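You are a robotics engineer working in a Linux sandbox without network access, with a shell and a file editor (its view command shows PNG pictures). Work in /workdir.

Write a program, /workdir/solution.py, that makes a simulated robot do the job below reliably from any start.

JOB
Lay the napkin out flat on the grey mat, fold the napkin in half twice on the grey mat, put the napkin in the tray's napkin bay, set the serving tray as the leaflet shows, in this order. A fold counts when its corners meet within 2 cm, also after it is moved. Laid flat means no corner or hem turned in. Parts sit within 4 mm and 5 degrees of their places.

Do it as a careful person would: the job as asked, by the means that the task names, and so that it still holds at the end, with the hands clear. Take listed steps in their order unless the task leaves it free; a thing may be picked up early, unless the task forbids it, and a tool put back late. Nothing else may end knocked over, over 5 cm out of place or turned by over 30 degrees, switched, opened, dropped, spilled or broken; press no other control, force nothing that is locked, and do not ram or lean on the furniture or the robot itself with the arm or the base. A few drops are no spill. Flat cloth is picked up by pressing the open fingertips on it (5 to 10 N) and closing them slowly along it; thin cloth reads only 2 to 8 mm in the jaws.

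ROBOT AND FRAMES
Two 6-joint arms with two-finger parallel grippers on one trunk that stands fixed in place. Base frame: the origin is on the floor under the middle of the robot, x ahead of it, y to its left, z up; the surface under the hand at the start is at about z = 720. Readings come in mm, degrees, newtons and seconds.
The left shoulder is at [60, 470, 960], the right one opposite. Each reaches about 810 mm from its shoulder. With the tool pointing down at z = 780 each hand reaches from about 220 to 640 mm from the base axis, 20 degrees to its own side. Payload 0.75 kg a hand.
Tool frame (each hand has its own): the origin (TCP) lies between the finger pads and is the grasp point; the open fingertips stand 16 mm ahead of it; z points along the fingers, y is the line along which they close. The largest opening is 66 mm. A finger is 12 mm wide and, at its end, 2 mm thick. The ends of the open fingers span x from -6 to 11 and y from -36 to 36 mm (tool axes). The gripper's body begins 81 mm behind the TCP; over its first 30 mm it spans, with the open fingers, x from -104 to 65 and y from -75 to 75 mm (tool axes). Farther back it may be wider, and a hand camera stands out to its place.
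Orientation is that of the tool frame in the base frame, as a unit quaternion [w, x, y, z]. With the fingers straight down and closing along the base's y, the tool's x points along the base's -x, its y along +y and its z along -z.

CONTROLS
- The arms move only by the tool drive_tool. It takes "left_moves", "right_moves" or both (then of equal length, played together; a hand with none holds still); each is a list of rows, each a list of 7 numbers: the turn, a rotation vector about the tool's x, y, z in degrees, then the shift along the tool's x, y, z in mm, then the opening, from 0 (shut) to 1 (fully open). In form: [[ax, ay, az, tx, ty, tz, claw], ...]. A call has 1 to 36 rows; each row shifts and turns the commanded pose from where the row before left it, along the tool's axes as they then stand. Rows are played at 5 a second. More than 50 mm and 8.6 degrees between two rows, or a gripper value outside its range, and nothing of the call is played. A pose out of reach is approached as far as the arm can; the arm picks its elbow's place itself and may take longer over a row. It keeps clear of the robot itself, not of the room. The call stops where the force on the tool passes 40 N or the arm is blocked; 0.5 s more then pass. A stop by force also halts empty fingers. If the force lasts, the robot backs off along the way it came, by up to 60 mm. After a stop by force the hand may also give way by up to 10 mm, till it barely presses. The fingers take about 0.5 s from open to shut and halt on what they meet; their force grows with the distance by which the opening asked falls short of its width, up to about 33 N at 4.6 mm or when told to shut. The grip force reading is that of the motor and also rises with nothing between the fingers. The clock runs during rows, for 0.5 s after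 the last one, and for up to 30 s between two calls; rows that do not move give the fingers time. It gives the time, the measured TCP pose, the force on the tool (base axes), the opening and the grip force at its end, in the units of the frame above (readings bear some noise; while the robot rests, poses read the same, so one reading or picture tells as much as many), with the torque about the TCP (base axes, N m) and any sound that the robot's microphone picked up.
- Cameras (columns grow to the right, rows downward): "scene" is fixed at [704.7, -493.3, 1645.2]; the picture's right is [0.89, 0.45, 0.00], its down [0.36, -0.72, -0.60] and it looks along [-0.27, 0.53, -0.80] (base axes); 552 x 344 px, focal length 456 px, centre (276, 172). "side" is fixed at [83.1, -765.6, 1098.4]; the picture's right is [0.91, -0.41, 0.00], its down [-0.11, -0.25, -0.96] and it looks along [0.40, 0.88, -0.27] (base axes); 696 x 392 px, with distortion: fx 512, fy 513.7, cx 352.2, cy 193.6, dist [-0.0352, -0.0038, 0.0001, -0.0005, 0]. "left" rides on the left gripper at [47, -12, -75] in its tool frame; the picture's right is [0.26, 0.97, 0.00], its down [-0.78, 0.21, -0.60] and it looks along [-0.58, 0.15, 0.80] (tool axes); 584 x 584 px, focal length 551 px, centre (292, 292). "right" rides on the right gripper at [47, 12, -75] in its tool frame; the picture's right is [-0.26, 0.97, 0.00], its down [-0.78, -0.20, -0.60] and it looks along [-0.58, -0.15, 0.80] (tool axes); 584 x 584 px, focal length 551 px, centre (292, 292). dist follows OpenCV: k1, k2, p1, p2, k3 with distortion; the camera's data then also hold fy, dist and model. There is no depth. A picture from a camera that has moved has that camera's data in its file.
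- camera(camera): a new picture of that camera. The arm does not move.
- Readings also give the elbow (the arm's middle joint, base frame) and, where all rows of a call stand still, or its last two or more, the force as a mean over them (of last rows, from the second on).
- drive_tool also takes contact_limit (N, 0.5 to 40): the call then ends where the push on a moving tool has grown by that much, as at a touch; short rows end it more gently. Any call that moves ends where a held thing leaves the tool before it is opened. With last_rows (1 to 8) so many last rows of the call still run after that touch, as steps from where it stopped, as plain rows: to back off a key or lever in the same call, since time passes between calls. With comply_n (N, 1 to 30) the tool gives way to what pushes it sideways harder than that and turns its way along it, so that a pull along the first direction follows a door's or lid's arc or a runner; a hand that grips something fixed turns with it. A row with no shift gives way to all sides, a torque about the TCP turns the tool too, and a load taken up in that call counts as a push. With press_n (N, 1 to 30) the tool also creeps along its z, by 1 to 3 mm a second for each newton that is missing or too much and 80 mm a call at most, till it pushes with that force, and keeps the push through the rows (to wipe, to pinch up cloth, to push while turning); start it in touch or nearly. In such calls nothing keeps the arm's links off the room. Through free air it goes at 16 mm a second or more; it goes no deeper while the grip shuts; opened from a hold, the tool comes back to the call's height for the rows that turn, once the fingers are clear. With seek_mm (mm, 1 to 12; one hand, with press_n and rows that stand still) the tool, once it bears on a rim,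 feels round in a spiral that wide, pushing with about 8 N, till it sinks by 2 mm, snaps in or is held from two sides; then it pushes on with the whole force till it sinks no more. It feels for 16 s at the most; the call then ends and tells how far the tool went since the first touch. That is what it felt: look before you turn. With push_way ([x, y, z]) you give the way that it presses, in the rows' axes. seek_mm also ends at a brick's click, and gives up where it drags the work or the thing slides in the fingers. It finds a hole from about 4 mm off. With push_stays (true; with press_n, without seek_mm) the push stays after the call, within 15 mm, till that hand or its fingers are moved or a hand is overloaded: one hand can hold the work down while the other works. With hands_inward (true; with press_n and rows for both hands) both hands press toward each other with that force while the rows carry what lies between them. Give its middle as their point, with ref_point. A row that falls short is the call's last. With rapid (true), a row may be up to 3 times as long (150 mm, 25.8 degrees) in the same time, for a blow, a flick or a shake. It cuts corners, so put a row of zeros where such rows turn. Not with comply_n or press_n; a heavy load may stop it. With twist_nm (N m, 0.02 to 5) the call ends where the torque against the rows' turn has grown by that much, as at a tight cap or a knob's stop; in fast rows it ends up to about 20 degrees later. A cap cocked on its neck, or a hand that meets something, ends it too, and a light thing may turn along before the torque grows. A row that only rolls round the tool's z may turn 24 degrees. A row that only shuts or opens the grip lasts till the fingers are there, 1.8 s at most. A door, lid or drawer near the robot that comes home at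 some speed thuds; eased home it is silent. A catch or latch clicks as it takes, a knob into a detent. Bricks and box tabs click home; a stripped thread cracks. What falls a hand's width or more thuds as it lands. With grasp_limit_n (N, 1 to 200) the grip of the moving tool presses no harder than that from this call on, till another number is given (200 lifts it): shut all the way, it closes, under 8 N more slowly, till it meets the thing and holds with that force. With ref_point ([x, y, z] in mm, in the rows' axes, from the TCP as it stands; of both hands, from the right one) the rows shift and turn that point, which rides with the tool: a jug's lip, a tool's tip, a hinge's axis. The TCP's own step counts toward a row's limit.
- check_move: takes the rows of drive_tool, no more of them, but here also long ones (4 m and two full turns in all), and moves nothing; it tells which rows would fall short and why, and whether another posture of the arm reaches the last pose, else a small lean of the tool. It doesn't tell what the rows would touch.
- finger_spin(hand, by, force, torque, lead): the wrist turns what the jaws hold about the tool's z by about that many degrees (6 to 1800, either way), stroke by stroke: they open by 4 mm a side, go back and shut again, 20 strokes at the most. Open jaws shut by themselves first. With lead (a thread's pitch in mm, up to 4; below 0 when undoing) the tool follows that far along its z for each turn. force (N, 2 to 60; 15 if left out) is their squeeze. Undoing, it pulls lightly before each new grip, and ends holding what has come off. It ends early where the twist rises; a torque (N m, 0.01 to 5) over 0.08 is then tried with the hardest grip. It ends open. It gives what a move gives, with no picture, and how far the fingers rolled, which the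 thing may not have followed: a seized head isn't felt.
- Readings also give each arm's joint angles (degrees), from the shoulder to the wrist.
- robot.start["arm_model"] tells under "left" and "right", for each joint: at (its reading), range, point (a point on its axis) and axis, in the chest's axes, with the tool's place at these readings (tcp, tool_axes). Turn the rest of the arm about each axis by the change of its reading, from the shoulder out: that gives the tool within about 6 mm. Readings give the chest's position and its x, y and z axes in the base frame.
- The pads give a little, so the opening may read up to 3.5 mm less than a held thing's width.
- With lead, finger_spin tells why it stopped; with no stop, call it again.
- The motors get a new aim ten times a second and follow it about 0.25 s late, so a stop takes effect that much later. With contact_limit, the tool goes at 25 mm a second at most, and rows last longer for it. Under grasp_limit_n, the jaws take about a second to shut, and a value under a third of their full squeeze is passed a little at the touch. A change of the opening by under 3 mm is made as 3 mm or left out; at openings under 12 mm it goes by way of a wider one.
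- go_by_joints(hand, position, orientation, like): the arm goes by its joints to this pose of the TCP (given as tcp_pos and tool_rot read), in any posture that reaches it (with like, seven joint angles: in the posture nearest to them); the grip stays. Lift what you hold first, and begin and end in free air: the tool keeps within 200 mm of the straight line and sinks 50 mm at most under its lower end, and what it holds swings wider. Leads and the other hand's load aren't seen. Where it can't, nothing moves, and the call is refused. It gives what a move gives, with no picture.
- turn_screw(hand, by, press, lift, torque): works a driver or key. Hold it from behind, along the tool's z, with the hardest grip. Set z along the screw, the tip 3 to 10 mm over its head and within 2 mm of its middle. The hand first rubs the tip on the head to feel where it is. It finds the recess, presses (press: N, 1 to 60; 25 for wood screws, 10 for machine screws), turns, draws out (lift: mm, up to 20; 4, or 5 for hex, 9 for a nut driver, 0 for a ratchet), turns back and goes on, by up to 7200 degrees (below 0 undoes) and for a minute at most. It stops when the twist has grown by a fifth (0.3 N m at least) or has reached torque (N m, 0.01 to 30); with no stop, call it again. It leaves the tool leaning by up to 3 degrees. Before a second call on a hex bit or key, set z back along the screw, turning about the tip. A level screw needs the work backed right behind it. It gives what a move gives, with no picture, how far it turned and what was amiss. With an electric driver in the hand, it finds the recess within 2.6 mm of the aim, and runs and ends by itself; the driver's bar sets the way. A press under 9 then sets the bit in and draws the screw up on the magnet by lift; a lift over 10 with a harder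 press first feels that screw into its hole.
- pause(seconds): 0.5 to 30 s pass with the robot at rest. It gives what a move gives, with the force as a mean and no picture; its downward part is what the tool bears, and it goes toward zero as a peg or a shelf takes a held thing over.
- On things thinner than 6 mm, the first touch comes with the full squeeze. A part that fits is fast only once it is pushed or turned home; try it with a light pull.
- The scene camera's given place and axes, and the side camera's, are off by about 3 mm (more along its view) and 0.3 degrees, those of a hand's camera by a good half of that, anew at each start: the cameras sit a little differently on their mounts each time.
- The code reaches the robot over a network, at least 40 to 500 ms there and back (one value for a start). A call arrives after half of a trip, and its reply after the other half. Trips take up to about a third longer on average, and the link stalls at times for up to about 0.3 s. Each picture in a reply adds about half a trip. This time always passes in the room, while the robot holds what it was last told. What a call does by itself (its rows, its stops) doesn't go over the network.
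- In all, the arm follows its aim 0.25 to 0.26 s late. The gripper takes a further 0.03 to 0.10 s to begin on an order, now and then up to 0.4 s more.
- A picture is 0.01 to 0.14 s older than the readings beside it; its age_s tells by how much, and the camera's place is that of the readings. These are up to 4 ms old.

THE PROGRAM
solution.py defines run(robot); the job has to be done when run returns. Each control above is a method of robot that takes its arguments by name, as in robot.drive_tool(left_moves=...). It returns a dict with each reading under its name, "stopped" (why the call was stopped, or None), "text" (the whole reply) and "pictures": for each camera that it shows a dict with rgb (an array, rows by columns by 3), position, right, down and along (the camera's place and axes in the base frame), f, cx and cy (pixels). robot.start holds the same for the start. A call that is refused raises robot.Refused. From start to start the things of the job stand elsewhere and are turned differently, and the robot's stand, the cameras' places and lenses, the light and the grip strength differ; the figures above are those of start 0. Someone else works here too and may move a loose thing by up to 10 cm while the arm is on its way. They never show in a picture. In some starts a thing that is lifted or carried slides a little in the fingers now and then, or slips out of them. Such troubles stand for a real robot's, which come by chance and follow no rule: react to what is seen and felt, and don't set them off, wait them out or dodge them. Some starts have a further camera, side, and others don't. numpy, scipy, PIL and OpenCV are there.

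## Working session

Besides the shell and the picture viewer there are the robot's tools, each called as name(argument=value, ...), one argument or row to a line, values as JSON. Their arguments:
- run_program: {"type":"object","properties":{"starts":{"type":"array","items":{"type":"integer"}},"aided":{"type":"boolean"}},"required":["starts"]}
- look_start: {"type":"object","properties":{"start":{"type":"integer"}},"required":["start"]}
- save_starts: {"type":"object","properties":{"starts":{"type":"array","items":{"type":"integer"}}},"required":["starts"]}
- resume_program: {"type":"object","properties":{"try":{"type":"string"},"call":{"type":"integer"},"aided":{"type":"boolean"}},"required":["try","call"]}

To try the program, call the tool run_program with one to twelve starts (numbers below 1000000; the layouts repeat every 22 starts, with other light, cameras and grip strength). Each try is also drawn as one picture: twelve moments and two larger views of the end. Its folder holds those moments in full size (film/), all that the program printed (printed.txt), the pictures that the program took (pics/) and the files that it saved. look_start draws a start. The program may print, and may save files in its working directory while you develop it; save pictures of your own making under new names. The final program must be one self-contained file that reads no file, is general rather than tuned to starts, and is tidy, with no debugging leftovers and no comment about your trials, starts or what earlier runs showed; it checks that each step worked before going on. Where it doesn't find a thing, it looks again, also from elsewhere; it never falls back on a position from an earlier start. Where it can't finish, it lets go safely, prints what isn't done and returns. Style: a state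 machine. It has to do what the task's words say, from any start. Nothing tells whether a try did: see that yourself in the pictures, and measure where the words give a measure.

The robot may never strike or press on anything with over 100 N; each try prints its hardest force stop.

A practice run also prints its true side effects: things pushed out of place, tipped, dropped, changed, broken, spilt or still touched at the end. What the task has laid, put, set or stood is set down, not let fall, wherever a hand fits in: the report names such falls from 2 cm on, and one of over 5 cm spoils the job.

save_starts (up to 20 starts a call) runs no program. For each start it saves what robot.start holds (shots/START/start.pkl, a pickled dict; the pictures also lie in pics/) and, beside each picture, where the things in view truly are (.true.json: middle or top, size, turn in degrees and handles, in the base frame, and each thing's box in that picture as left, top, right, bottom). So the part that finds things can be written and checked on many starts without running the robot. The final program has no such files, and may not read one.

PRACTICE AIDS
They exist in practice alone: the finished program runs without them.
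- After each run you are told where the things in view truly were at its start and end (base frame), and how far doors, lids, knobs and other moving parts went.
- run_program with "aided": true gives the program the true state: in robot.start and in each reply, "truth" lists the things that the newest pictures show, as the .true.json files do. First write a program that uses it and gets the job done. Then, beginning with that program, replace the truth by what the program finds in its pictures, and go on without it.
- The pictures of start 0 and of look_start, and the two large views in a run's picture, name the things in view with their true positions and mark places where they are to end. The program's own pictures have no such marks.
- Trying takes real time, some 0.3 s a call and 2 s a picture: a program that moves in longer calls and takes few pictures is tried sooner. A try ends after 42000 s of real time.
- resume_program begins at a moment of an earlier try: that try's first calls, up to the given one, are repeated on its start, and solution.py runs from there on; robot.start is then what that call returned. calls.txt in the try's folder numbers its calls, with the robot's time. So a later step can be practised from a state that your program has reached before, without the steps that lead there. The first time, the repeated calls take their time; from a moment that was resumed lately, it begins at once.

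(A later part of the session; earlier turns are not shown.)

```bash
cd /workdir && cat src/f_cloth.py
```

```text
# ------------------------------------------------------ handling the napkin

CLOTH = TABLE + 1       # where the fingertips meet flat cloth


class NapkinSteps:
    """The states that take the napkin from a heap to the tray's bay. Each returns the next one."""

    def look_down(self, spot, height=500.0, level=CLOTH, beyond=-np.inf, wide=False):
        """See the lying napkin from above: all of it that lies to the left of beyond."""
        arm, spot, views = self.left, at(spot, TABLE), []
        spots = [spot + heading(arm.azimuth(spot) + side) * 100 for side in (-90, 90)] if wide else [spot]
        while len(views) < len(spots):
            self.body.go(arm, arm.overlooking(spots[len(views)], height), speed=230)
            _D.tag = 'down'  #D
            views.append(self.body.view(arm))
            if len(views) == len(spots):
                napkin = Lying(views, level)
                hidden = napkin.hidden[napkin.hidden[:, 1] > beyond]
                if len(hidden) > 4 and len(views) < 6:
                    spots.append(at(hidden[np.argmax(norm(hidden[:, None] - spots).min(1))], TABLE))
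        self.napkin_place = napkin.frame.middle
        nap('   seen', False); log('   views', len(views), 'share', round(napkin.share, 2), 'size', napkin.frame.size, 'yaw', round(napkin.frame.yaw, 1), 'at', napkin.frame.middle[:2])  #D
        return napkin

    def look_round(self, arm, grip, level, distance):
        """See the lower end of the hanging napkin from three sides."""
        target = at(grip, level)
        stops = {angle: arm.sighting(target - heading(arm.azimuth(target) + angle) * distance, target)
                 for angle in range(-80, 81, 5)}
        stops = {angle: stop for angle, stop in stops.items() if stop and (90 if level > 1000 else 240) < stop[0][0] < 560}
        if not stops:
            raise Trouble("the hanging napkin cannot be looked at")
        least, most = min(stops) + 40, max(stops) - 40
        middle = np.clip(0, least, most) if least < most else (least + most) / 2
        views = []
        for angle in (middle - 40, middle, middle + 40):
            self.body.go(arm, stops[min(stops, key=lambda other: abs(other - angle))], speed=240)
            _D.tag = 'round!'  #D
            views.append(self.body.view(arm))
        hanging = Hanging(views, grip)
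        nap('   hang', False); log('   grip', grip, 'tip', hanging.tip, hanging.sure)  #D
        return hanging

    def rest(self, arm):
        return arm.aim((260, 300 * arm.side, 1050), 30, opening=JAW)

    def lift_napkin(self):
        """Pinch the napkin where it sticks out farthest, which is at a corner or near one."""
        body, left = self.body, self.left
        body.go(self.right, self.rest(self.right), speed=230)
        napkin = self.look_down(self.napkin_place, 420, BAY_FLOOR + 3)
        spots, middle = napkin.points[napkin.depth(napkin.points) > 16], napkin.points.mean(0)
        awkward = ((self.bay.margin(spots) < 32) & (self.tray.margin(spots) > -40) | (spots[:, 0] < 250)
                   | (norm((spots - left.shoulder)[:, :2]) > 660) | (norm(spots - self.missed) < 40))
        spot = self.missed = spots[np.argmax(norm(spots - middle) - 1000 * awkward)]
        floor = BAY_FLOOR if self.bay.margin(spot) > 0 else TRAY_TOP if self.tray.margin(spot) > 0 else TABLE
        spot = at(spot, floor + 1)
        body.pinch(left, spot, left.standing(spot, left.handy(spot, bearing(spot - middle))), 38, within=5)
        self.missed = np.zeros(3)
        body.go(left, left.aim(at(spot, TABLE + 120), 15), left.aim(at(middle, TABLE + 450), 60))
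        return "take_hem"

    def hands(self):
        """The hand that holds the napkin, and the other one."""
        for arm in self.body.arms:
            if arm.holds:
                return arm, self.body.other(arm)
        raise Trouble("the napkin slipped from the hand")

    def pass_tip(self):
        """Let the napkin hang from one hand, and take its lowest tip, a corner, with the other."""
        body = self.body
        holder, taker = self.hands()
        side = holder.side
        high = np.array([320.0, 130.0 * side, 1400.0 if holder is self.left else 1560.0])
        body.move({holder: [holder.aim(high, 80)], taker: [self.rest(taker)]})
        hanging = self.look_round(taker, holder.place, 1100, 340)
        if not (1050 < hanging.tip[2] < 1150 and hanging.sure):
            body.go(holder, holder.aim(at(high, min(1570, high[2] + 1100 - hanging.tip[2])), 80))
            hanging = self.look_round(taker, holder.place, 1110, 340)
        spot = hanging.tip + np.clip(hanging.section(15)[0] - hanging.tip, -8, 15) * [0.7, 0.7, 1]
        half = hanging.section(27)[1]
        R = min((taker.nearest_attitude(spot - 25 * UP, 155, roll) for roll in (0, -30, 30, -55, 55)),
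                key=lambda axes: max(abs(axes[:, 1] @ half), 12))
        log('   half', half, 'across', round(abs(R[:, 1] @ half)))  #D
        self.close_on(taker, spot - R[:, 2] * 3, R, R[:, 2] * 60 + 10 * UP)
        length, low, high = holder.place[2] - taker.place[2], taker.place, np.array([340.0, 40.0 * side, 1410.0])
        body.move({holder: [holder.aim(low + length * np.array([0, 0.65 * side, 0.4]), 60),
                            holder.aim(high + length * np.array([0, 0.6 * side, -0.55]), 50)],
                   taker: [taker.aim(low + [0, -20 * side, 40], 110), taker.aim(high, 90)]})
        body.grip(holder, JAW)
        body.go(holder, holder.aim(holder.place + [-30, 100 * side, -60], 50))
        return "take_hem"

    def close_on(self, arm, grip, R, way):
        """Come along a way to hanging cloth and close on it."""
        lean, roll, side = arm.stance(grip, R)
        before = (grip - way, R if arm.reaches(grip - way, R) else arm.nearest_attitude(grip - way, lean, roll, side), JAW)
        self.body.go(arm, before)
        _D.tag = 'near!'; self.body.view(arm)  #D
        self.body.go(arm, (grip - unit(way) * 6, R, JAW), speed=120)
        self.body.settle(arm, grip, within=3)
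        _D.tag = 'at!'; self.body.view(arm)  #D
        self.body.grip(arm, 0, 2)
        show(arm, '   closed')  #D
        if not arm.holds:
            self.body.go(arm, before)
            raise Trouble("the fingers missed the hanging napkin")

    def take_hem(self):
        """With one corner in the left hand, take a hem close to the opposite corner, where it hangs singly."""
        left, right = self.left, self.right
        if self.hands()[0] is right:
            return "pass_tip"
        self.body.go(left, left.aim((340, 40, 1460), 90))
        try:
            hanging = self.look_round(right, left.place, 980, 290)
        except Trouble:
            return "pass_tip"
        if left.place[2] - hanging.tip[2] < 1.17 * NAPKIN:
            return "pass_tip"
        middle, half = hanging.section(48)
        options = []
        for hem in (middle + half, middle - half):
            for off in range(-40, 41, 10):
                for lean in (115, 100, 85, 70):
                    yaw = bearing(middle - hem) + off
                    R = facing(yaw, lean)
                    grip = hanging.tip + (hem - hanging.tip) * O('hem_r', 0.5) + R[:, 2] * 4
                    if right.reaches(grip, R) and right.reaches(grip - R[:, 2] * 70, R):
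                        awkward = max(0, abs(wrap(yaw - right.azimuth(grip) - 10)) - 30)
                        options.append((abs(off) + 0.5 * (115 - lean) + 0.6 * awkward, grip, R))
        if not options:
            raise Trouble("no hem of the hanging napkin is within reach")
        _, grip, R = min(options, key=lambda option: option[0])
        log('   section', middle, half, 'grip', grip, 'yaw', round(bearing(R[:, 2])))  #D
        self.close_on(right, grip, R, R[:, 2] * 70)
        return "lay_double"

    def lay_double(self):
        """Lay the napkin down doubled on a slant, which leaves a neighbour of the right hand's corner bare."""
        body, left, right = self.body, self.left, self.right
        chord = min(norm(left.place - right.place), 456)
        radius = 765 + np.clip(0.75 * (self.mat.middle[1] - 520), -120, 0)
        low = np.array([330.0, 20.0, 1020.0])
        lefts = [left.aim(low + (chord - 15) * unit([0.1, 0.4, 0.9]), 80),
                 left.aim(low + [0, 40, 10] + (chord - 15) * unit([0.2, 0.9, 0.5]), 50, -50)]
        rights = [right.rolled(low, 130, -80), right.rolled(low + [0, 40, 10], 110, -90)]
        for azimuth, height, slack in ((72, 315, 0), (68.5, 265, 0), (61, 140, 0), (57, 45, 36)):
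            way = heading(azimuth)
            lefts.append(left.aim(at(right.shoulder + way * (radius + chord - slack), TABLE + height), 0, azimuth - 180))
            rights.append(right.rolled(at(right.shoulder + way * radius, TABLE + max(height, 180)), 70, -90))
        body.go_both(lefts[:3], rights[:3], speed=170)
        body.wait(0.5)
        nap('hung')  #D
        body.go_both(lefts[3:], rights[3:], speed=130)
        if not left.holds or not right.holds:
            raise Trouble("the napkin slipped from a hand")
        self.bare_side = bearing(left.tips - right.tips) + 118
        body.grip(left, JAW, 2)
        body.go(left, left.aim(left.place + [0, 30, 120]))
        return "take_neighbour"

    def take_neighbour(self):
        body, left, right = self.body, self.left, self.right
        napkin = self.look_down(right.tips + heading(self.bare_side - 63) * 240, 400, beyond=np.inf)
        corner, hems, cut = napkin.corner(self.bare_side)
        held, free = sorted(hems, key=lambda hem: -hem @ unit(right.tips - corner))
        log('   corner', corner, 'cut', round(cut), 'apart', round(norm(corner - right.tips)), 'held', round(bearing(held)), round(bearing(right.tips - corner)))  #D
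        if cut > 16 or not 0.55 < norm(corner - right.tips) / NAPKIN < 1.1 or held @ unit(at(right.tips - corner, 0)) < 0.9:
            raise Trouble("no neighbouring corner lies bare")
        spot = corner + free * 28 + held * 12
        body.pinch(left, spot, left.standing(spot, bearing(held)), 36, within=4)
        body.go(left, left.aim(left.place + 80 * UP + 20 * held, 0, bearing(held)), speed=120)
        return "lay_flat"

    def lay_flat(self):
        """Hold the napkin up by two neighbouring corners and draw it down toward the robot."""
        body, left, right = self.body, self.left, self.right
        far = right.within_reach(min(620, self.mat.middle[0] + 130), 768) + 390 * UP
        near = right.within_reach(300, 690) + 80 * UP
        back = unit(at(far - near, 0))
        across = np.cross(UP, back)

        def pair(p, lean, roll, drop=0.0):
            return left.aim(p + across * 342 - drop * UP, 0, bearing(-across)), right.rolled(p, lean, roll)

        high = pair(far + 10 * UP, 70, -165)
        body.go_both([left.aim((520, 450, 1080), 0, -100), high[0]], [right.rolled((500, 120, 1100), 70, -130), high[1]], speed=170)
        body.wait(1.5)
        nap('curtain')  #D
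        body.go_both(*zip(pair(far - back * 30 - 8 * UP, 70, -165), pair(far - back * 190 - 165 * UP, 60, -160),
                          pair(near, 45, O('roll_e', -150), 25)), speed=150)
        nap('laid')  #D
        if not left.holds or not right.holds:
            raise Trouble("the napkin slipped from a hand")
        body.grip(right, 30, 2)
        body.go(right, (right.place - right.pose[1][:, 2] * 90, right.pose[1], None))
        body.smooth_out(left, back * 14)
        body.go(right, self.rest(right), speed=230)
        self.napkin_place = near + (back + across) * NAPKIN / 2
        return "spread"

    def clear_edge(self):
        """From this y on, the mat is clear of the tray."""
        return max(self.mat.corners[:, 1].min(), self.tray.corners[:, 1].max() + 10)

    def clearance(self, outline):
        """How far an outline keeps inside the mat and off the tray."""
        return np.minimum(self.mat.margin(outline), -self.tray.margin(outline)).min(-1)

    def pull(self, napkin, way, turned=0.0):
        """Slide the lying napkin that way by its leading edge; taken off its middle line, it turns as it trails."""
        way, middle = at(way, 0), napkin.points.mean(0)
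        spots = napkin.points[napkin.depth(napkin.points) > 30]
        far = np.maximum(*[norm((spots + end - self.left.shoulder)[:, :2]) for end in (0, way)])
        spots = spots[(self.tray.margin(spots) < -45) & (far < 640)]
        if not len(spots):
            raise Trouble("the napkin cannot be slid from where it lies")
        lead = heading(bearing(way) - turned)
        spot = spots[np.argmax((spots - middle) @ lead - 2 * norm(np.cross(spots - middle, lead)))]
        swing = (1 - np.exp(-norm(way) / 300)) * wrap(bearing(way) - bearing(spot - middle))
        goal = middle + way + turn(0, 0, swing) @ (spot - middle)
        log('   pull', spot, goal - spot, 'swing', round(swing))  #D
        self.body.slide(self.left, spot, goal, self.left.azimuth((spot + goal) / 2))
        self.napkin_place = napkin.frame.middle + way

    def centre_on_mat(self, napkin, size):
        """Slide the napkin, which should have that size, clear onto the mat and about square to it."""
        frame = napkin.frame
        corners = Frame((0, 0), 0.6 * frame.yaw, size).corners * [1, 1, 0]
        outline = np.linspace(corners, np.roll(corners, 1, 0), 12).reshape(-1, 3)
        middles = np.array([self.mat.place(x, y) for x in range(-140, 100, 6) for y in range(-140, 140, 6)])
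        middles = middles[middles[:, 0] + outline[:, 0].min() > 235]
        scores = np.minimum(self.clearance(middles[:, None] + outline), 28) - middles[:, :2] @ [0.06, 0.03]
        self.pull(napkin, middles[scores.argmax()] - frame.middle, np.clip(-1.3 * frame.yaw, -25, 25))

    def spread(self):
        """Slide the napkin onto the mat and draw it smooth."""
        for _ in range(5):
            napkin = self.look_down(self.napkin_place, wide=True)
            frame = napkin.frame
            if napkin.share < 0.7:
                raise Trouble("the napkin does not lie open")
            if self.clearance(napkin.outline) < 6:
                self.centre_on_mat(napkin, (NAPKIN, NAPKIN))
                continue
            corners = napkin.corners()
            sides = norm(corners - np.roll(corners, 1, 0))
            cuts = [napkin.corner(frame.yaw + angle)[2] for angle in (-135, -45, 45, 135)]
            log('   sides', sides, 'cuts', np.round(cuts))  #D
            if napkin.share > 0.93 and max(cuts) < 16 and sides.min() > NAPKIN - 18:
                self.flat = napkin
                return "hand_over_hem"
            if max(cuts) >= 16:
                break
            self.pull(napkin, heading(frame.yaw + 90 * np.argmin(frame.size)) * 30)
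        raise Trouble("the napkin does not lie flat")

    def hand_over_hem(self):
        """Pinch the middle of the right hem and give it, doubled, to the right hand."""
        body, left, right = self.body, self.left, self.right
        corners = self.flat.corners()
        middles = corners[:2].mean(0), corners[2:].mean(0)
        crease = unit(middles[1] - middles[0])
        yaw = bearing(crease)
        self.stripe = self.flat.stripes(middles[1] - crease * 40, [yaw - 90])[0]
        spot = middles[0] + crease * 14 + heading(yaw - 90) * O('bias_r', 0)
        body.pinch(left, spot, left.standing(spot, yaw - 180, 15), 36)
        nap('pinched')  #D
        meeting = next(p for p in middles[0] - np.outer(range(0, 500, 2), crease) if norm((p - right.shoulder)[:2]) < 750)
        raised, R = at(meeting, TABLE + 126), left.pose[1]
        grip, level, _ = right.pointing(raised - 22 * UP, yaw, 72)
        body.go_both([left.poised(at(middles[0], TABLE + 40), R), left.poised(at(meeting, TABLE + 42), R),
                      left.poised(raised, facing(yaw - 180, 35))],
                     [(grip - level[:, 2] * gap, level, JAW) for gap in (150, 120, 90)], speed=110)
        body.settle(left, raised - left.pose[1][:, 2] * TIP, tries=1)
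        self.close_on(right, left.tips - 20 * UP - level[:, 2] * 3, level, level[:, 2] * 85)
        body.grip(left, 40, 2)
        body.go(left, (left.place + crease * 40 + 60 * UP, None, JAW))
        self.crease = crease
        return "take_other_hem"

    def take_other_hem(self):
        """Pinch the middle of the left hem, which the stripes mark exactly."""
        left, right = self.left, self.right
        napkin = self.look_down(right.tips + self.crease * 290, beyond=right.tips[1] + 260)
        yaw = bearing(self.crease)
        far, near = (napkin.corner(yaw + angle)[0] for angle in (-40, 40))
        along, spot = unit(far - near), (far + near) / 2
        crease = np.cross(UP, along)
        log('   corners', far, near, round(norm(far - near)))  #D
        if abs(norm(far - near) - NAPKIN) > 40:
            raise Trouble("the left hem does not lie open")
        hem = napkin.outline[np.abs((napkin.outline - spot) @ along) < 18]
        spot = spot + crease * np.percentile((hem - spot) @ crease, 85)
        stripe = napkin.stripes(spot - crease * 30, [bearing(along)])[0]
        log('   stripe', round(np.angle(self.stripe / stripe) / (2 * np.pi) * CHECK, 1), round(abs(stripe), 3), round(abs(self.stripe), 3))  #D
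        spot = spot - crease * 16 + along * O('bias_l', 0)
        self.body.pinch(left, spot, left.standing(spot, bearing(crease)), 36)
        nap('pinched')  #D
        return "fold_first"

    def fold_first(self):
        """Lift the napkin by its middle line and draw it down taut, so that the halves lie on each other."""
        body, left, right = self.body, self.left, self.right
        far, near = right.within_reach(575, 762), right.within_reach(338, 712)
        way = unit(near - far)
        crease, span = np.cross(way, UP), NAPKIN - 36

        def pair(share, height):
            grip = at(far + (near - far) * share, TABLE + max(height + 12, 78))
            spot = at(grip + crease * np.sqrt(span ** 2 - (grip[2] + 10 - TABLE - height) ** 2), TABLE + height)
            return left.poised(spot, facing(bearing(crease), 0, -O('pitch1', 0))), right.pointing(grip, bearing(crease), 72)

        body.go_both(*zip(pair(0.25, 130), pair(0.0, 205)), speed=130)
        body.wait(1.0)
        nap('hang1')  #D
        body.go_both(*zip(*[pair(*key) for key in O('lay1', ((0.05, 172), (0.25, 148), (0.55, 118), (0.8, 70), (1.0, 14)))]), speed=O('speed1', 100))
        nap('laid1')  #D
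        if not left.holds or not right.holds:
            raise Trouble("the napkin slipped from a hand")
        body.grip(right, 30, 2)
        body.go(right, (right.place - right.pose[1][:, 2] * 70 + 30 * UP, right.pose[1], None), speed=150)
        body.go(right, self.rest(right), speed=230)
        body.let_go(left, way * 15)
        self.napkin_place = near + crease * NAPKIN / 2 - way * NAPKIN / 4
        return "settle_strip"

    def settle_strip(self):
        """Slide the folded strip wholly onto the mat and check its shape."""
        for _ in range(3):
            napkin = self.look_down(self.napkin_place, 480, wide=True)
            frame = napkin.frame
            if abs(frame.size[0] - NAPKIN / 2) > 40 or abs(frame.size[1] - NAPKIN) > 40:
                break
            if self.clearance(napkin.outline) > 6:
                self.strip = napkin
                return "fold_second"
            self.centre_on_mat(napkin, frame.size + [80, 0])
        raise Trouble("the first fold is not straight")

    def fold_second(self):
        """Pinch the strip's middle, lift it and draw it down taut toward the tray."""
        body, left = self.body, self.left
        corners = self.strip.corners()
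        along = unit(corners[2] - corners[1])
        across = np.cross(along, UP)
        spot = corners[1:3].mean(0) - across * NAPKIN / 4
        drift = -along * O('drift', 0)
        body.pinch(left, spot + along * O('bias2', 0) - drift / 2, left.standing(spot, bearing(across)), JAW, drift=drift)
        nap('pinched')  #D
        end = np.array([np.clip(self.bay.middle[0], self.mat.corners[:, 0].min() + 125, 520), self.clear_edge() + 35, TABLE])
        back = heading(90)

        def stop(run, height, pitch):
            return left.poised(end + back * run + UP * height, facing(0, 0, pitch))

        body.go(left, left.poised(at(spot, TABLE + 100), left.pose[1]), left.poised(at(spot, TABLE + 215), left.pose[1]),
                stop(370, 215, 0), speed=110)
        body.wait(0.5)
        nap('hang2')  #D
        body.go(left, *[stop(*key) for key in O('lay2', ((340, 170, 10), (250, 145, 20), (140, 120, 25), (60, 70, 25), (0, 14, 10)))], speed=90)
        if not left.holds:
            raise Trouble("the napkin slipped from the hand")
        body.let_go(left, -back * 15)
        self.napkin_place = end + back * NAPKIN / 4
        return "check_square"

    def check_square(self):
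        napkin = self.look_down(self.napkin_place, 400)
        return None
```

```bash
cd /workdir && cat src/d_cloth_sight.py src/h_job.py src/z_dev.py dev/main.py mk.sh; wc src/*
```

```text
# ------------------------------------------------------- seeing the napkin

NAPKIN = 372.0      # length of a hem
CHECK = NAPKIN / 12.5   # period of its pattern


def redness(rgb):
    r, g, b = np.moveaxis(rgb / (rgb.sum(-1, keepdims=True) + 40), -1, 0)
    return r - g - 1.6 * np.abs(g - b - 0.004) - np.maximum(g - b - 0.025, 0)


def checks(red):
    """The red checks of the napkin and the pink ones that adjoin them."""
    pink = cv2.morphologyEx((red > 0.028).astype(np.uint8), cv2.MORPH_OPEN, disc(3))
    strong = cv2.morphologyEx((red > 0.085).astype(np.uint8), cv2.MORPH_OPEN, disc(3))
    _, labels = cv2.connectedComponents(pink)
    return np.isin(labels, np.unique(labels[(strong > 0) & (pink > 0)])).astype(np.uint8)


def outline_in(view, distance):
    """Where a picture shows the napkin (1), something else (0) or nothing that can be told (-1)."""
    per_mm = view.focal[0] / distance
    mask = cv2.morphologyEx(checks(redness(balanced(view))), cv2.MORPH_CLOSE, disc(24 * per_mm))
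    mask = cv2.dilate(mask, disc(6 * per_mm)).astype(np.int8)
    mask[view.free() == 0] = -1
    return mask


def sample(image, pixels, outside):
    u = np.round(pixels).astype(int)
    inside = (u >= 0).all(-1) & (u < image.shape[1::-1]).all(-1)
    return np.where(inside, image[np.where(inside, u[..., 1], 0), np.where(inside, u[..., 0], 0)], outside)


class Hanging:
    """The lower end of the hanging napkin, carved out by its outlines in several views."""

    def __init__(self, views, grip):
        self.views = views
        self.masks = [outline_in(view, norm(view.eye[:2] - grip[:2])) for view in views]
        span = np.arange(-170, 171, 4.0)
        grid = np.stack(np.meshgrid(grip[0] + span, grip[1] + span, np.arange(max(grip[2] - 600, TABLE + 40), grip[2] - 80, 4.0),
                                    indexing="ij"), -1)
        votes = np.array([sample(mask, view.project(grid), -1) for view, mask in zip(views, self.masks)])
        labels, count = ndimage.label((votes != 0).all(0) & ((votes > 0).sum(0) >= 2), np.ones((3, 3, 3)))
        if not count:
            raise Trouble("the napkin is not seen hanging from the hand")
        sizes = np.bincount(labels.ravel())[1:]
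        self.tip = self.lowest(grid[np.isin(labels, 1 + np.flatnonzero(sizes > 0.05 * sizes.max()))])
        # Seen edge-on, the very tip is too thin to show, so one view may miss it.
        self.tip = self.lowest(grid[(norm(grid - self.tip) < 38) & ((votes > 0).sum(0) >= 2)])
        self.sure = all(sample(mask, view.project(self.tip - 12 * UP), -1) >= 0 for view, mask in zip(views, self.masks))

    @staticmethod
    def lowest(points):
        points = points[points[:, 2] < points[:, 2].min() + 3]
        return points[np.argmin(norm(points - np.median(points, 0)))] + UP

    def section(self, height):
        """The middle of the napkin that far above its tip, and the way from there to one of its hems."""
        middle = self.tip
        for level in np.linspace(0, height, int(height / 6) + 1)[1:]:
            middle = at(middle, self.tip[2] + level)
            acrosses, middles, halves = [], [], []
            steps = np.arange(-level * 1.5 - 15, level * 1.5 + 15)
            for view, mask in zip(self.views, self.masks):
                across = unit(np.cross(UP, middle - view.eye))
                runs, count = ndimage.label(sample(mask, view.project(middle + steps[:, None] * across), -1) > 0)
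                if count:
                    run = steps[runs == runs[runs > 0][np.argmin(np.abs(steps[runs > 0]))]]
                    acrosses.append(across[:2])
                    middles.append(run.mean())
                    halves.append(max(np.ptp(run) / 2 - 3, 0))
            if len(acrosses) < 2:
                raise Trouble("the napkin's tip is not seen clearly")
            middle = middle + at(np.linalg.lstsq(acrosses, middles, rcond=None)[0], 0)
        ways = np.array([heading(a) for a in range(0, 180, 3)])
        shares = np.abs(ways[:, :2] @ np.transpose(acrosses))
        lengths = np.minimum(shares @ halves / (shares ** 2).sum(1), 1.1 * height)
        best = np.argmin(norm(shares * lengths[:, None] - halves))
        return middle, ways[best] * lengths[best]


class Lying:
    """The outline and pattern of the napkin where it lies, from views above it."""

    def __init__(self, views, level=TABLE + 1):
        self.level, points = level, plan(level)
        self.red = mosaic(views, [redness(balanced(view)) for view in views], points)
        pink, strong = (cv2.morphologyEx((self.red > least).astype(np.uint8), cv2.MORPH_OPEN, disc(3))
                        for least in (0.026, 0.085))
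        pink &= cv2.dilate(strong, disc(44 / CELL))
        labels, _ = ndimage.label(cv2.morphologyEx(pink, cv2.MORPH_CLOSE, disc(34 / CELL)))
        sizes = np.bincount(labels.ravel(), minlength=2)[1:] * CELL ** 2
        if sizes.max() < 0.04 * NAPKIN ** 2:
            raise Trouble("the napkin is not seen")
        self.mask = ndimage.binary_fill_holes(labels == 1 + sizes.argmax())
        self.share = self.mask.sum() * CELL ** 2 / NAPKIN ** 2
        self.points = points[self.mask]
        self.outline = points[self.mask & ~ndimage.binary_erosion(self.mask)]
        self.hidden = points[self.mask & ndimage.binary_dilation(np.isnan(self.red), iterations=3)]
        middle, size, yaw = cv2.minAreaRect(self.outline[:, :2].astype(np.float32))
        self.frame = Frame(middle, wrap(yaw, 90), np.array(size if abs(wrap(yaw, 180)) < 45 else size[::-1]) + CELL)

    def depth(self, spots):
        """How far inside the outline the spots lie."""
        cells = np.moveaxis(np.asarray(spots)[..., :2] - PLAN_CORNER, -1, 0) / CELL
        return ndimage.map_coordinates(ndimage.distance_transform_edt(self.mask) * CELL, cells.reshape(2, -1), order=1)

    def stripes(self, spot, yaws, reach=36.0):
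        """Strength and phase, as complex numbers, of the stripes that cross each yaw round a spot."""
        offsets, red = self.points - at(spot, self.level), np.nan_to_num(np.clip(self.red[self.mask], 0, 0.25))
        near = norm(offsets) < reach
        weights = np.cos(norm(offsets[near]) / reach * np.pi / 2)
        red = (red[near] - np.average(red[near], weights=weights)) * weights / weights.sum()
        return np.exp(-2j * np.pi / CHECK * np.array([heading(yaw) for yaw in yaws]) @ offsets[near].T) @ red

    def corner(self, outward):
        """The corner that points about that way: its place, the ways of its hems and how much is cut off it."""
        point = self.outline[np.argmax(self.outline @ heading(outward))]
        near = self.points[norm(self.points - point) < 50]
        inward = bearing(near.mean(0) - point)
        yaws = inward - 45 + np.arange(-30.0, 31.0)
        strength = np.abs(self.stripes(near.mean(0), yaws)) + np.abs(self.stripes(near.mean(0), yaws + 90))
        hems = np.array([heading(yaws[strength.argmax()] + angle) for angle in (0, 90)])
        place = at((np.min(near @ hems.T, 0) - CELL / 2) @ hems, self.level)
        return place, hems, norm(self.outline - place).min()

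    def corners(self):
        return np.array([self.corner(self.frame.yaw + angle)[0] for angle in (-135, -45, 45, 135)])


# ------------------------------------------------------------------ the job

# For each pair of survey pictures and each hand: place, lean and yaw.
SURVEY = [(((300, 330, 1080), -10, -30), ((230, -280, 1050), -5, 10)),
          (((250, 170, 1060), 0, 10), ((330, -330, 1020), -15, 60)),
          (((430, 330, 980), -15, -95), ((260, -170, 940), 5, -20)),
          (((330, 110, 940), 15, -40), ((470, -330, 960), 0, 110)),
          (((300, 420, 1150), -15, -5), ((300, -40, 1030), 5, 20)),
          (((480, 380, 1200), -25, 100), ((380, -60, 930), 25, 70)),
          (((400, 30, 960), 20, 0), ((300, -400, 1000), 0, 30)),
          (((480, 120, 1000), 10, -130), ((380, -330, 900), 15, 40))]


class Job(NapkinSteps):
    """The state machine."""

    def __init__(self, body):
        self.body, self.left, self.right = body, body.left, body.right
        self.tray = self.mat = self.napkin_place = None
        self.troubles, self.missed = 0, np.zeros(3)

    @property
    def bay(self):
        return Frame(self.tray.place(-40, 0), self.tray.yaw, (232, 250))

    def survey(self):
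        """Look at the table from many sides, calibrate the arms by it and find the tray and the mat."""
        body, views = self.body, []
        for left, right in SURVEY:
            body.go_both([self.left.aim(*left, JAW)], [self.right.aim(*right, JAW)], speed=240)
            views += [body.view(arm) for arm in body.arms]
        miss, rays = calibrate(body.arms, views)
        if miss > 0.6 or min(rays) < 100:
            raise Trouble("the hands' pictures do not fit together")
        self.tray, self.mat = find_tray(views), find_mat(views)
        self.napkin_place = Lying(views, TABLE + 25).frame.middle
        return "lift_napkin"

    def recover(self):
        """After a trouble with the napkin, go on from whichever hand still holds it."""
        body, left, right = self.body, self.left, self.right
        holder = right if right.holds else left if left.holds else None
        for arm in body.arms:
            if arm is not holder:
                body.grip(arm, JAW, 2)
                body.go(arm, arm.aim(at(arm.place + [0, 60 * arm.side, 0], max(arm.place[2], TABLE + 200)), 40))
        if holder is None:
            return "lift_napkin"
        body.go(holder, holder.aim(at(holder.place, max(holder.place[2], TABLE + 300)), 70))
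        return "take_hem"

    def run(self, state="survey"):
        while state and self.troubles <= O('troubles', 2):
            _D.state = state; _D.tag = ''; save_state(self, state); log(f'== {state} t={_D.now} real={time.time() - _D.t0:.0f}')  #D
            if state == O('until', None) and _D.calls > _D.begun: return  #D
            try:
                state = getattr(self, state)()
            except Trouble as trouble:
                print(f"{state}: {trouble}")
                log('!!', state, trouble)  #D
                self.troubles += 1
                state = "recover" if self.tray else "survey"


# ==== development only ====
import pickle, time, os, io, json, traceback
np.set_printoptions(suppress=True, precision=1, linewidth=220)
class _D: n = 0; truth = {}; t0 = time.time(); now = 0; last = None; tag = ''; calls = 0; variant = 0; opt = {}; state = ''
class _Spy:
    def __init__(s, robot):
        s._r = robot; s.start = robot.start; s.Refused = robot.Refused; _D.last = robot.start; _D.t0 = time.time()
        for t in robot.start.get('truth') or []: _D.truth[t['name']] = t
    def __getattr__(s, name):
        f = getattr(s._r, name)
        def call(**kw):
            if time.time() - _D.t0 > O('real', 2400): raise SystemError('out of real time')
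            _D.calls += 1; r = f(**kw)
            for t in r.get('truth') or []: _D.truth[t['name']] = t
            if 'time' in r: _D.now = r['time']; _D.last = r
            open('text.txt','a').write(f'--- {_D.calls} {name} {[(k,len(v) if isinstance(v,list) else v) for k,v in kw.items()]}\n'+r.get('text','')+'\n')
            for k in r:
                if 'out of reach' in k: log('   SHORT', k[:10], r[k])
            if r.get('stopped'): log('   STOP', name, r['stopped'][:110])
            if name == 'camera':
                p = dict(r['pictures'][kw['camera']])
                p.update(cam=kw['camera'], tag=_D.tag, state=_D.state, truth=r.get('truth'), calls=_D.calls, cal={a.name: (a.offsets, a.mount) for a in _D.body.arms},
                         read={k: v for k, v in _D.last.items() if k not in ('pictures', 'text', 'truth', 'arm_model')})
                pickle.dump(p, open(f'p{_D.n:03d}.pkl', 'wb')); _D.n += 1
            return r
        return call
def log(*a):
    with open('log.txt', 'a') as f: print(f'[{_D.calls}]', *a, file=f)
def dev_body(robot):
    if 'arm_model' not in robot.start: robot.start['arm_model'] = pickle.load(open('/workdir/shots/0/start.pkl', 'rb'))['arm_model']
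    _D.body = Body(_Spy(robot)); return _D.body
def show(arm, tag=''):
    p = arm.place; lean, yaw, side = arm.stance(*arm.pose); yaw += arm.azimuth(p)
    log(tag, arm.name, p, f'lean {lean:.1f} side {side:.1f} yaw {yaw:.1f} w {arm.width}', 'F', arm.force)
def pic(b, cam, tag=''):
    _D.tag = tag; v = b.view(cam); _D.tag = ''; return v
def corners(): return np.array(_D.truth['napkin']['own_corners'], float)
def nap(tag='', look=True):
    if not _D.truth: return
    if look: pic(_D.body, 'scene', tag)
    t = _D.truth.get('napkin')
    if t: log(tag, 'NAP', corners().astype(int).tolist(), 'open', t['lies_open'], 'top', t['top_z'])
def start_no(): return int(os.getcwd().split('start')[-1].split('_')[0])
class _P(pickle.Pickler):
    def persistent_id(s, o):
        if isinstance(o, Arm): return ('arm', o.name)
        if isinstance(o, Body): return ('body',)
        if globals().get(type(o).__name__) is type(o) and type(o).__module__ == Arm.__module__: return ('obj', type(o).__name__, o.__dict__)
class _U(pickle.Unpickler):
    def persistent_load(s, k):
        if k[0] == 'arm': return getattr(_D.body, k[1])
        if k[0] == 'body': return _D.body
        o = object.__new__(globals()[k[1]]); o.__dict__.update(k[2]); return o
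def save_state(job, name):
    arms = [(a.offsets, a.mount, a.command, a.opening, a.lag) for a in _D.body.arms]
    _P(open(f's{_D.calls:04d}_{name}.pkl', 'wb')).dump((name, _D.calls, arms, {k: v for k, v in job.__dict__.items()}, _D.truth))
def load_state(job, path):
    name, _D.calls, arms, d, truth = _U(open(path, 'rb')).load(); job.__dict__.update(d); _D.truth = {**truth, **_D.truth}
    for a, v in zip(_D.body.arms, arms): a.offsets, a.mount, a.command, a.opening, a.lag = v
    return name
def order():
    """options of this run; resumed runs take theirs in turn from the queue"""
    plan = json.load(open('/workdir/plan.json')); opt = dict(plan.get('all', {}))
    if _D.first['time'] > 1:
        for n, o in enumerate(plan['queue']):
            if o['start'] != start_no(): continue
            try: os.mkdir(f'/workdir/var/{n}'); opt.update(o); break
            except FileExistsError: pass
        else: raise SystemError('no order')
    return opt
def O(key, default): return _D.opt.get(key, default)
def run(robot):
    _D.first = dict(robot.start); _D.opt = order(); job = Job(dev_body(robot)); state = 'survey'
    if 'state' in _D.opt: state = load_state(job, _D.opt['state']); state = O('begin', state); job.troubles = 0
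    _D.begun = _D.calls; log('options', _D.opt)
    try: job.run(state)
    except Exception: log(traceback.format_exc()); print(traceback.format_exc()[-600:])
    log(f'== end t={_D.now} real={time.time() - _D.t0:.0f}')
cd /workdir; F=""; for n in "$@"; do F="$F dev/$n.py"; done; cat src/[a-y]_*.py src/z_dev.py $F > solution.py; python3 -m py_compile solution.py
  560  3315 26370 src/a_core.py
   71   434  3563 src/b_calib.py
   94   474  3822 src/c_plan.py
  132   849  7234 src/d_cloth_sight.py
  375  2502 20954 src/f_cloth.py
   64   348  2981 src/h_job.py
   73   463  4158 src/z_dev.py
 1369  8385 69082 total
```

```bash
cd /workdir && cat src/c_plan.py; cat tools/geo.py; cat tools/q.py; cat tools/sum.sh tools/lg.sh; ls runs | tail -15
```

```text
# ------------------------------------------------------ the table from above

CELL = 2.0
PLAN_CORNER, PLAN_CELLS = np.array([130.0, -560.0]), (390, 740)
MAT_SIZE, TRAY_SIZE = np.array([540.0, 560.0]), np.array([330.0, 270.0])
TRAY_TOP, BAY_FLOOR = TABLE + 20, TABLE + 6


def plan(level):
    """A grid of points over the table: rows run along x, columns along y."""
    cells = np.moveaxis(np.indices(PLAN_CELLS), 0, -1)
    return np.dstack([PLAN_CORNER + cells * CELL, np.full(PLAN_CELLS, level)])


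def mosaic(views, images, points):
    """What most of the views show at the points."""
    with warnings.catch_warnings(action="ignore"):
        return np.nanmedian([view.shows(image, points) for view, image in zip(views, images)], 0)


def disc(size):
    size = max(int(size), 1) | 1
    return cv2.getStructuringElement(cv2.MORPH_ELLIPSE, (size, size))


def balanced(view):
    """The picture, smoothed a little and rid of its colour cast."""
    rgb = cv2.GaussianBlur(view.rgb.astype(np.float32), (0, 0), 0.9)
    pixels = rgb[view.free() > 0][::7]
    pixels = pixels[(pixels.max(1) < 245) & (pixels.min(1) > 45) & (pixels.min(1) > 0.72 * pixels.max(1))]
    cast = np.median(pixels / pixels.mean(1, keepdims=True), 0) if len(pixels) > 500 else 1.0
    return rgb / np.float32(cast)


class Frame:
    """A rectangle on the table."""

    def __init__(self, middle, yaw, size):
        self.middle, self.yaw, self.size = at(middle, TABLE), yaw, np.asarray(size)

    def place(self, x, y, z=TABLE):
        return at(self.middle + turn(0, 0, self.yaw) @ [x, y, 0], z)

    def own(self, points):
        return ((np.asarray(points) - self.middle) @ turn(0, 0, self.yaw))[..., :2]

    def margin(self, points):
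        """How far the points lie inside the rectangle."""
        return (self.size / 2 - np.abs(self.own(points))).min(-1)

    @property
    def corners(self):
        return np.array([self.place(*(self.size / 2 * signs)) for signs in ([-1, -1], [1, -1], [1, 1], [-1, 1])])

    @classmethod
    def found(cls, evidence, size, yaws):
        """The rectangle of that size whose border has the most evidence inside and the least outside."""
        known = np.isfinite(evidence)
        evidence = np.where(known, evidence, np.mean(evidence[known])).astype(np.float32)
        reach = int(norm(size) / 2 / CELL) + 8
        offsets = np.dstack([*np.indices((2 * reach + 1,) * 2) - reach, np.zeros((2 * reach + 1,) * 2)]) * CELL
        fits = []
        for yaw in yaws:
            margin = cls(np.zeros(2), yaw, size).margin(offsets)
            ring = np.clip(margin / CELL, -1, 1) * (np.abs(margin) < 10)
            scores = cv2.filter2D(evidence, -1, (2 * ring / np.abs(ring).sum()).astype(np.float32))
            scores[:int(size.min() / 2 / CELL)] = 0
            cell = np.unravel_index(scores.argmax(), scores.shape)
            fits.append((scores[cell], cls(PLAN_CORNER + CELL * np.array(cell), yaw, size)))
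        return max(fits, key=lambda fit: fit[0])


def brownness(rgb):
    r, g, b = np.moveaxis(rgb, -1, 0)
    return np.clip((r - b - 2 * np.maximum(np.abs(g - (0.35 * r + 0.65 * b)) - 0.15 * (r - b), 0)) / (r + g + b + 20) / 0.13, 0, 1)


def find_tray(views):
    evidence = mosaic(views, [brownness(balanced(view)) for view in views], plan(TRAY_TOP - 4))
    _, tray = Frame.found(evidence, TRAY_SIZE, np.arange(-42, 43, 3))
    score, tray = Frame.found(evidence, TRAY_SIZE, tray.yaw + np.arange(-2, 2.1, 0.5))
    if score < 0.3:
        raise Trouble("the tray is not seen")
    return tray


def find_mat(views):
    evidence = mosaic(views, [-np.log(balanced(view).mean(2) + 30) for view in views], plan(TABLE))
    score, mat = Frame.found(evidence, MAT_SIZE, np.arange(-6, 7, 2))
    if score < 0.1:
        raise Trouble("the mat is not seen")
    return mat
import sys;sys.path.insert(0,'/workdir/tools')
from mont import *
from scipy.spatial.transform import Rotation as Rot
from scipy.optimize import least_squares
np.set_printoptions(suppress=True,precision=2,linewidth=200)
def camR(p):
    R=np.array([p['right'],p['down'],p['along']]).T
    u,_,vt=np.linalg.svd(R); return u@vt
def proj(p,X,R=None,C=None):
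    R=camR(p) if R is None else R; C=p['position'] if C is None else C
    c=(np.atleast_2d(X)-C)@R
    x=c[:,:2]/c[:,2:]
    if 'dist' in p:
        k=p['dist'];r2=(x**2).sum(1,keepdims=True);x=x*(1+k[0]*r2+k[1]*r2**2)
    return x*[p['f'],p.get('fy',p['f'])]+[p['cx'],p['cy']]
def circ(c,r,n=40):
    a=np.linspace(0,2*np.pi,n);return np.c_[c[0]+r*np.cos(a),c[1]+r*np.sin(a),np.full(n,c[2])]
def trayT(t):
    a=np.radians(t['yaw']+90);R=np.array([[np.cos(a),-np.sin(a),0],[np.sin(a),np.cos(a),0],[0,0,1]])
    return lambda X:np.atleast_2d(X)@R.T+[t['centre'][0],t['centre'][1],0]
def draw(im,p,X,col=(0,255,255),R=None,C=None,s=1):
    R_=camR(p) if R is None else R; C_=p['position'] if C is None else C
    if (((X-C_)@R_)[:,2]<10).any(): return
    u=proj(p,X,R,C)
    cv2.polylines(im,[np.round((u*s-0.5)*16).astype(np.int32)],False,col,1,cv2.LINE_AA,4)
def overlay(p,T,R=None,C=None):
    im=p['rgb'].copy();f=trayT(T['serving tray'])
    rect=np.array([[-165,-135,740],[165,-135,740],[165,135,740],[-165,135,740],[-165,-135,740.]])
    for i in range(4): draw(im,p,f(np.linspace(rect[i],rect[i+1],2)),R=R,C=C)
    for k,r,z in [('salt pot',22,766),('oregano pot',22,766),('pepper pot',22,766),('oil cruet',11,815),('blue lid',22,728),('green lid',22,728),('black lid',22,728),('yellow stopper',11.5,744)]:
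        draw(im,p,circ([*T[k]['centre'][:2],z],r),R=R,C=C)
    return im
def ortho(p,x0,x1,y0,y1,z,res=1.0,f=None,R=None,C=None):
    xs=np.arange(x1,x0,-res);ys=np.arange(y1,y0,-res)
    X=np.stack([*np.meshgrid(xs,ys,indexing='ij'),np.full((len(xs),len(ys)),float(z))],-1).reshape(-1,3)
    if f: X=f(X)
    u=(proj(p,X,R,C)-0.5).reshape(len(xs),len(ys),2).astype(np.float32)
    return cv2.remap(p['rgb'],u[...,0],u[...,1],cv2.INTER_CUBIC)
def grid(im,x1,y1,res,step=50):
    im=im.copy()
    for x in np.arange(np.floor(x1/step)*step,x1-im.shape[0]*res,-step):
        r=int((x1-x)/res);cv2.line(im,(0,r),(12,r),(0,255,255),1);cv2.putText(im,str(int(x)),(14,r+4),0,0.4,(0,255,255),1)
    for y in np.arange(np.floor(y1/step)*step,y1-im.shape[1]*res,-step):
        r=int((y1-y)/res);cv2.line(im,(r,0),(r,12),(0,255,255),1);cv2.putText(im,str(int(y)),(r-10,24),0,0.4,(0,255,255),1)
    return im
import types
def lib():
    m=types.ModuleType('lib'); src=''.join(open(f).read() for f in sorted(glob.glob('/workdir/src/[a-y]_*.py')))
    exec(compile(src,'lib','exec'),m.__dict__); return m
_model=load(0)['arm_model']
def mkview(S,p):
    arm=None
    if p['cam'] in('left','right'):
        st=dict(p['read']);st['arm_model']=_model
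        arm=S.Arm(p['cam'],st)
        if 'cal' in p: arm.offsets,arm.mount=p['cal'][p['cam']]
    return S.View(p['cam'],p,arm)
def tr(p,name):
    for t in p['truth'] or []:
        if t['name']==name: return t
def marked(S,p):
    v=mkview(S,p);im=p['rgb'].copy();n=tr(p,'napkin')
    if n:
        for k,u in enumerate(v.project(np.array(n['own_corners']))):
            if abs(u).max()<3000:
                cv2.circle(im,tuple(int(x) for x in u),6,(0,255,255),1);cv2.putText(im,str(k),(int(u[0])+7,int(u[1])),0,0.5,(0,255,255),1)
    return im
def vortho(v,x0,x1,y0,y1,z=721,res=1.0):
    xs=np.arange(x1,x0,-res);ys=np.arange(y1,y0,-res)
    X=np.stack([*np.meshgrid(xs,ys,indexing='ij'),np.full((len(xs),len(ys)),float(z))],-1)
    u=v.project(X).astype(np.float32)
    return cv2.remap(v.rgb,u[...,0],u[...,1],cv2.INTER_CUBIC)
def topview(S,p,box=(250,750,0,600),res=1.0):
    im=grid(vortho(mkview(S,p),*box,721,res),box[1],box[3],res);n=tr(p,'napkin')
    if n:
        for k,c in enumerate(n['own_corners']):
            u=(int((box[3]-c[1])/res),int((box[1]-c[0])/res));cv2.circle(im,u,4,(0,255,255),1);cv2.putText(im,str(k),(u[0]+5,u[1]),0,0.5,(0,255,255),1)
    return im
import re
def survey(S,s,run=101):
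    P=pics(f'{run}:{s}'); txt=open(rundir(f'{run}:{s}')+'/printed.txt').read(); L=[l for l in txt.splitlines() if l.startswith('[')]
    cal={n:[np.array(json.loads(x)) for x in re.findall(r'\[.*?\]',l)] for n,l in zip(('left','right'),L)}
    T={}
    for p in P:
        p['cal']=cal
        for t in p['truth']: T[t['name']]=t
    return [mkview(S,p) for p in P if p['cam']!='scene'],T
"""q.py BEGIN "[(run,start,state,k,{opts}),...]" {all} : write plan.json and list the resume calls"""
import sys,glob,json,os,shutil
Q=[]
for r,s,st,k,*o in eval(sys.argv[2]):
    f=sorted(glob.glob(f'/workdir/runs/{r:03d}_start{s}/s[0-9]*_{st}.pkl'))[k]; Q.append(dict(start=s,state=f,**({'begin':sys.argv[1]} if sys.argv[1]!='-' else {}),**(o[0] if o else {})))
    print(f'{r:03d}_start{s}',int(os.path.basename(f)[1:5]))
json.dump(dict(all=eval(sys.argv[3]) if len(sys.argv)>3 else {'troubles':0},queue=Q),open('/workdir/plan.json','w')); shutil.rmtree('/workdir/var'); os.mkdir('/workdir/var')
# sum.sh RUN starts...
R=$1; shift
for s in "$@"; do echo -n "--- $s: "; grep -h -E "closed|!!|laid|corner |sides|SHORT|STOP|across|grip .* tip|Error" /workdir/runs/${R}_start$s/log.txt | python3 -c "
import sys,re
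for l in sys.stdin:
    m=re.search(r'grip \[(.*?)\] tip \[(.*?)\] (\w)',l)
    if m: l='hang %d%s'%(float(m[1].split()[2])-float(m[2].split()[2]),'' if m[3]=='T' else '?')
    for a,b in ((r'\s+',' '),(r'\[ ','['),(r' F \[.*',''),('NAP.*open','open'),(r'closed (.).*lean',r'cl \1 lean'),(' top.*',''),(r'^\[(\d+)\]',r'\1'),(r'corner \[.*\] cut','cut'),('half.*across','across'),(r' side [-0-9.]+',''),(r'(\d\d)\.\d',r'\1'),(r'\. ',' '),(r'\.\]',']')): l=re.sub(a,b,l)
    print(l.strip()[:70],end='|')
"; tail -1 /workdir/runs/${R}_start$s/log.txt | sed 's/.*end//'; done
# lg.sh RUN START [grep -v pattern]
sed -e 's/ real=[0-9]*//; s/  */ /g; s/\[ /[/g; s/, /,/g; s/ (row.*short by/ short/; s/ F \[.*//' /workdir/runs/$1_start$2/log.txt | grep -v -e options -e '== survey' -e '== lift' -e '== recover' -e "${3:-zzzz}" | cut -c1-190
108_start3
108_start5
108_start7
108_start8
108_start9
109_start0
109_start1
109_start10
109_start12
109_start15
109_start17
109_start18
109_start3
109_start5
109_start9
```

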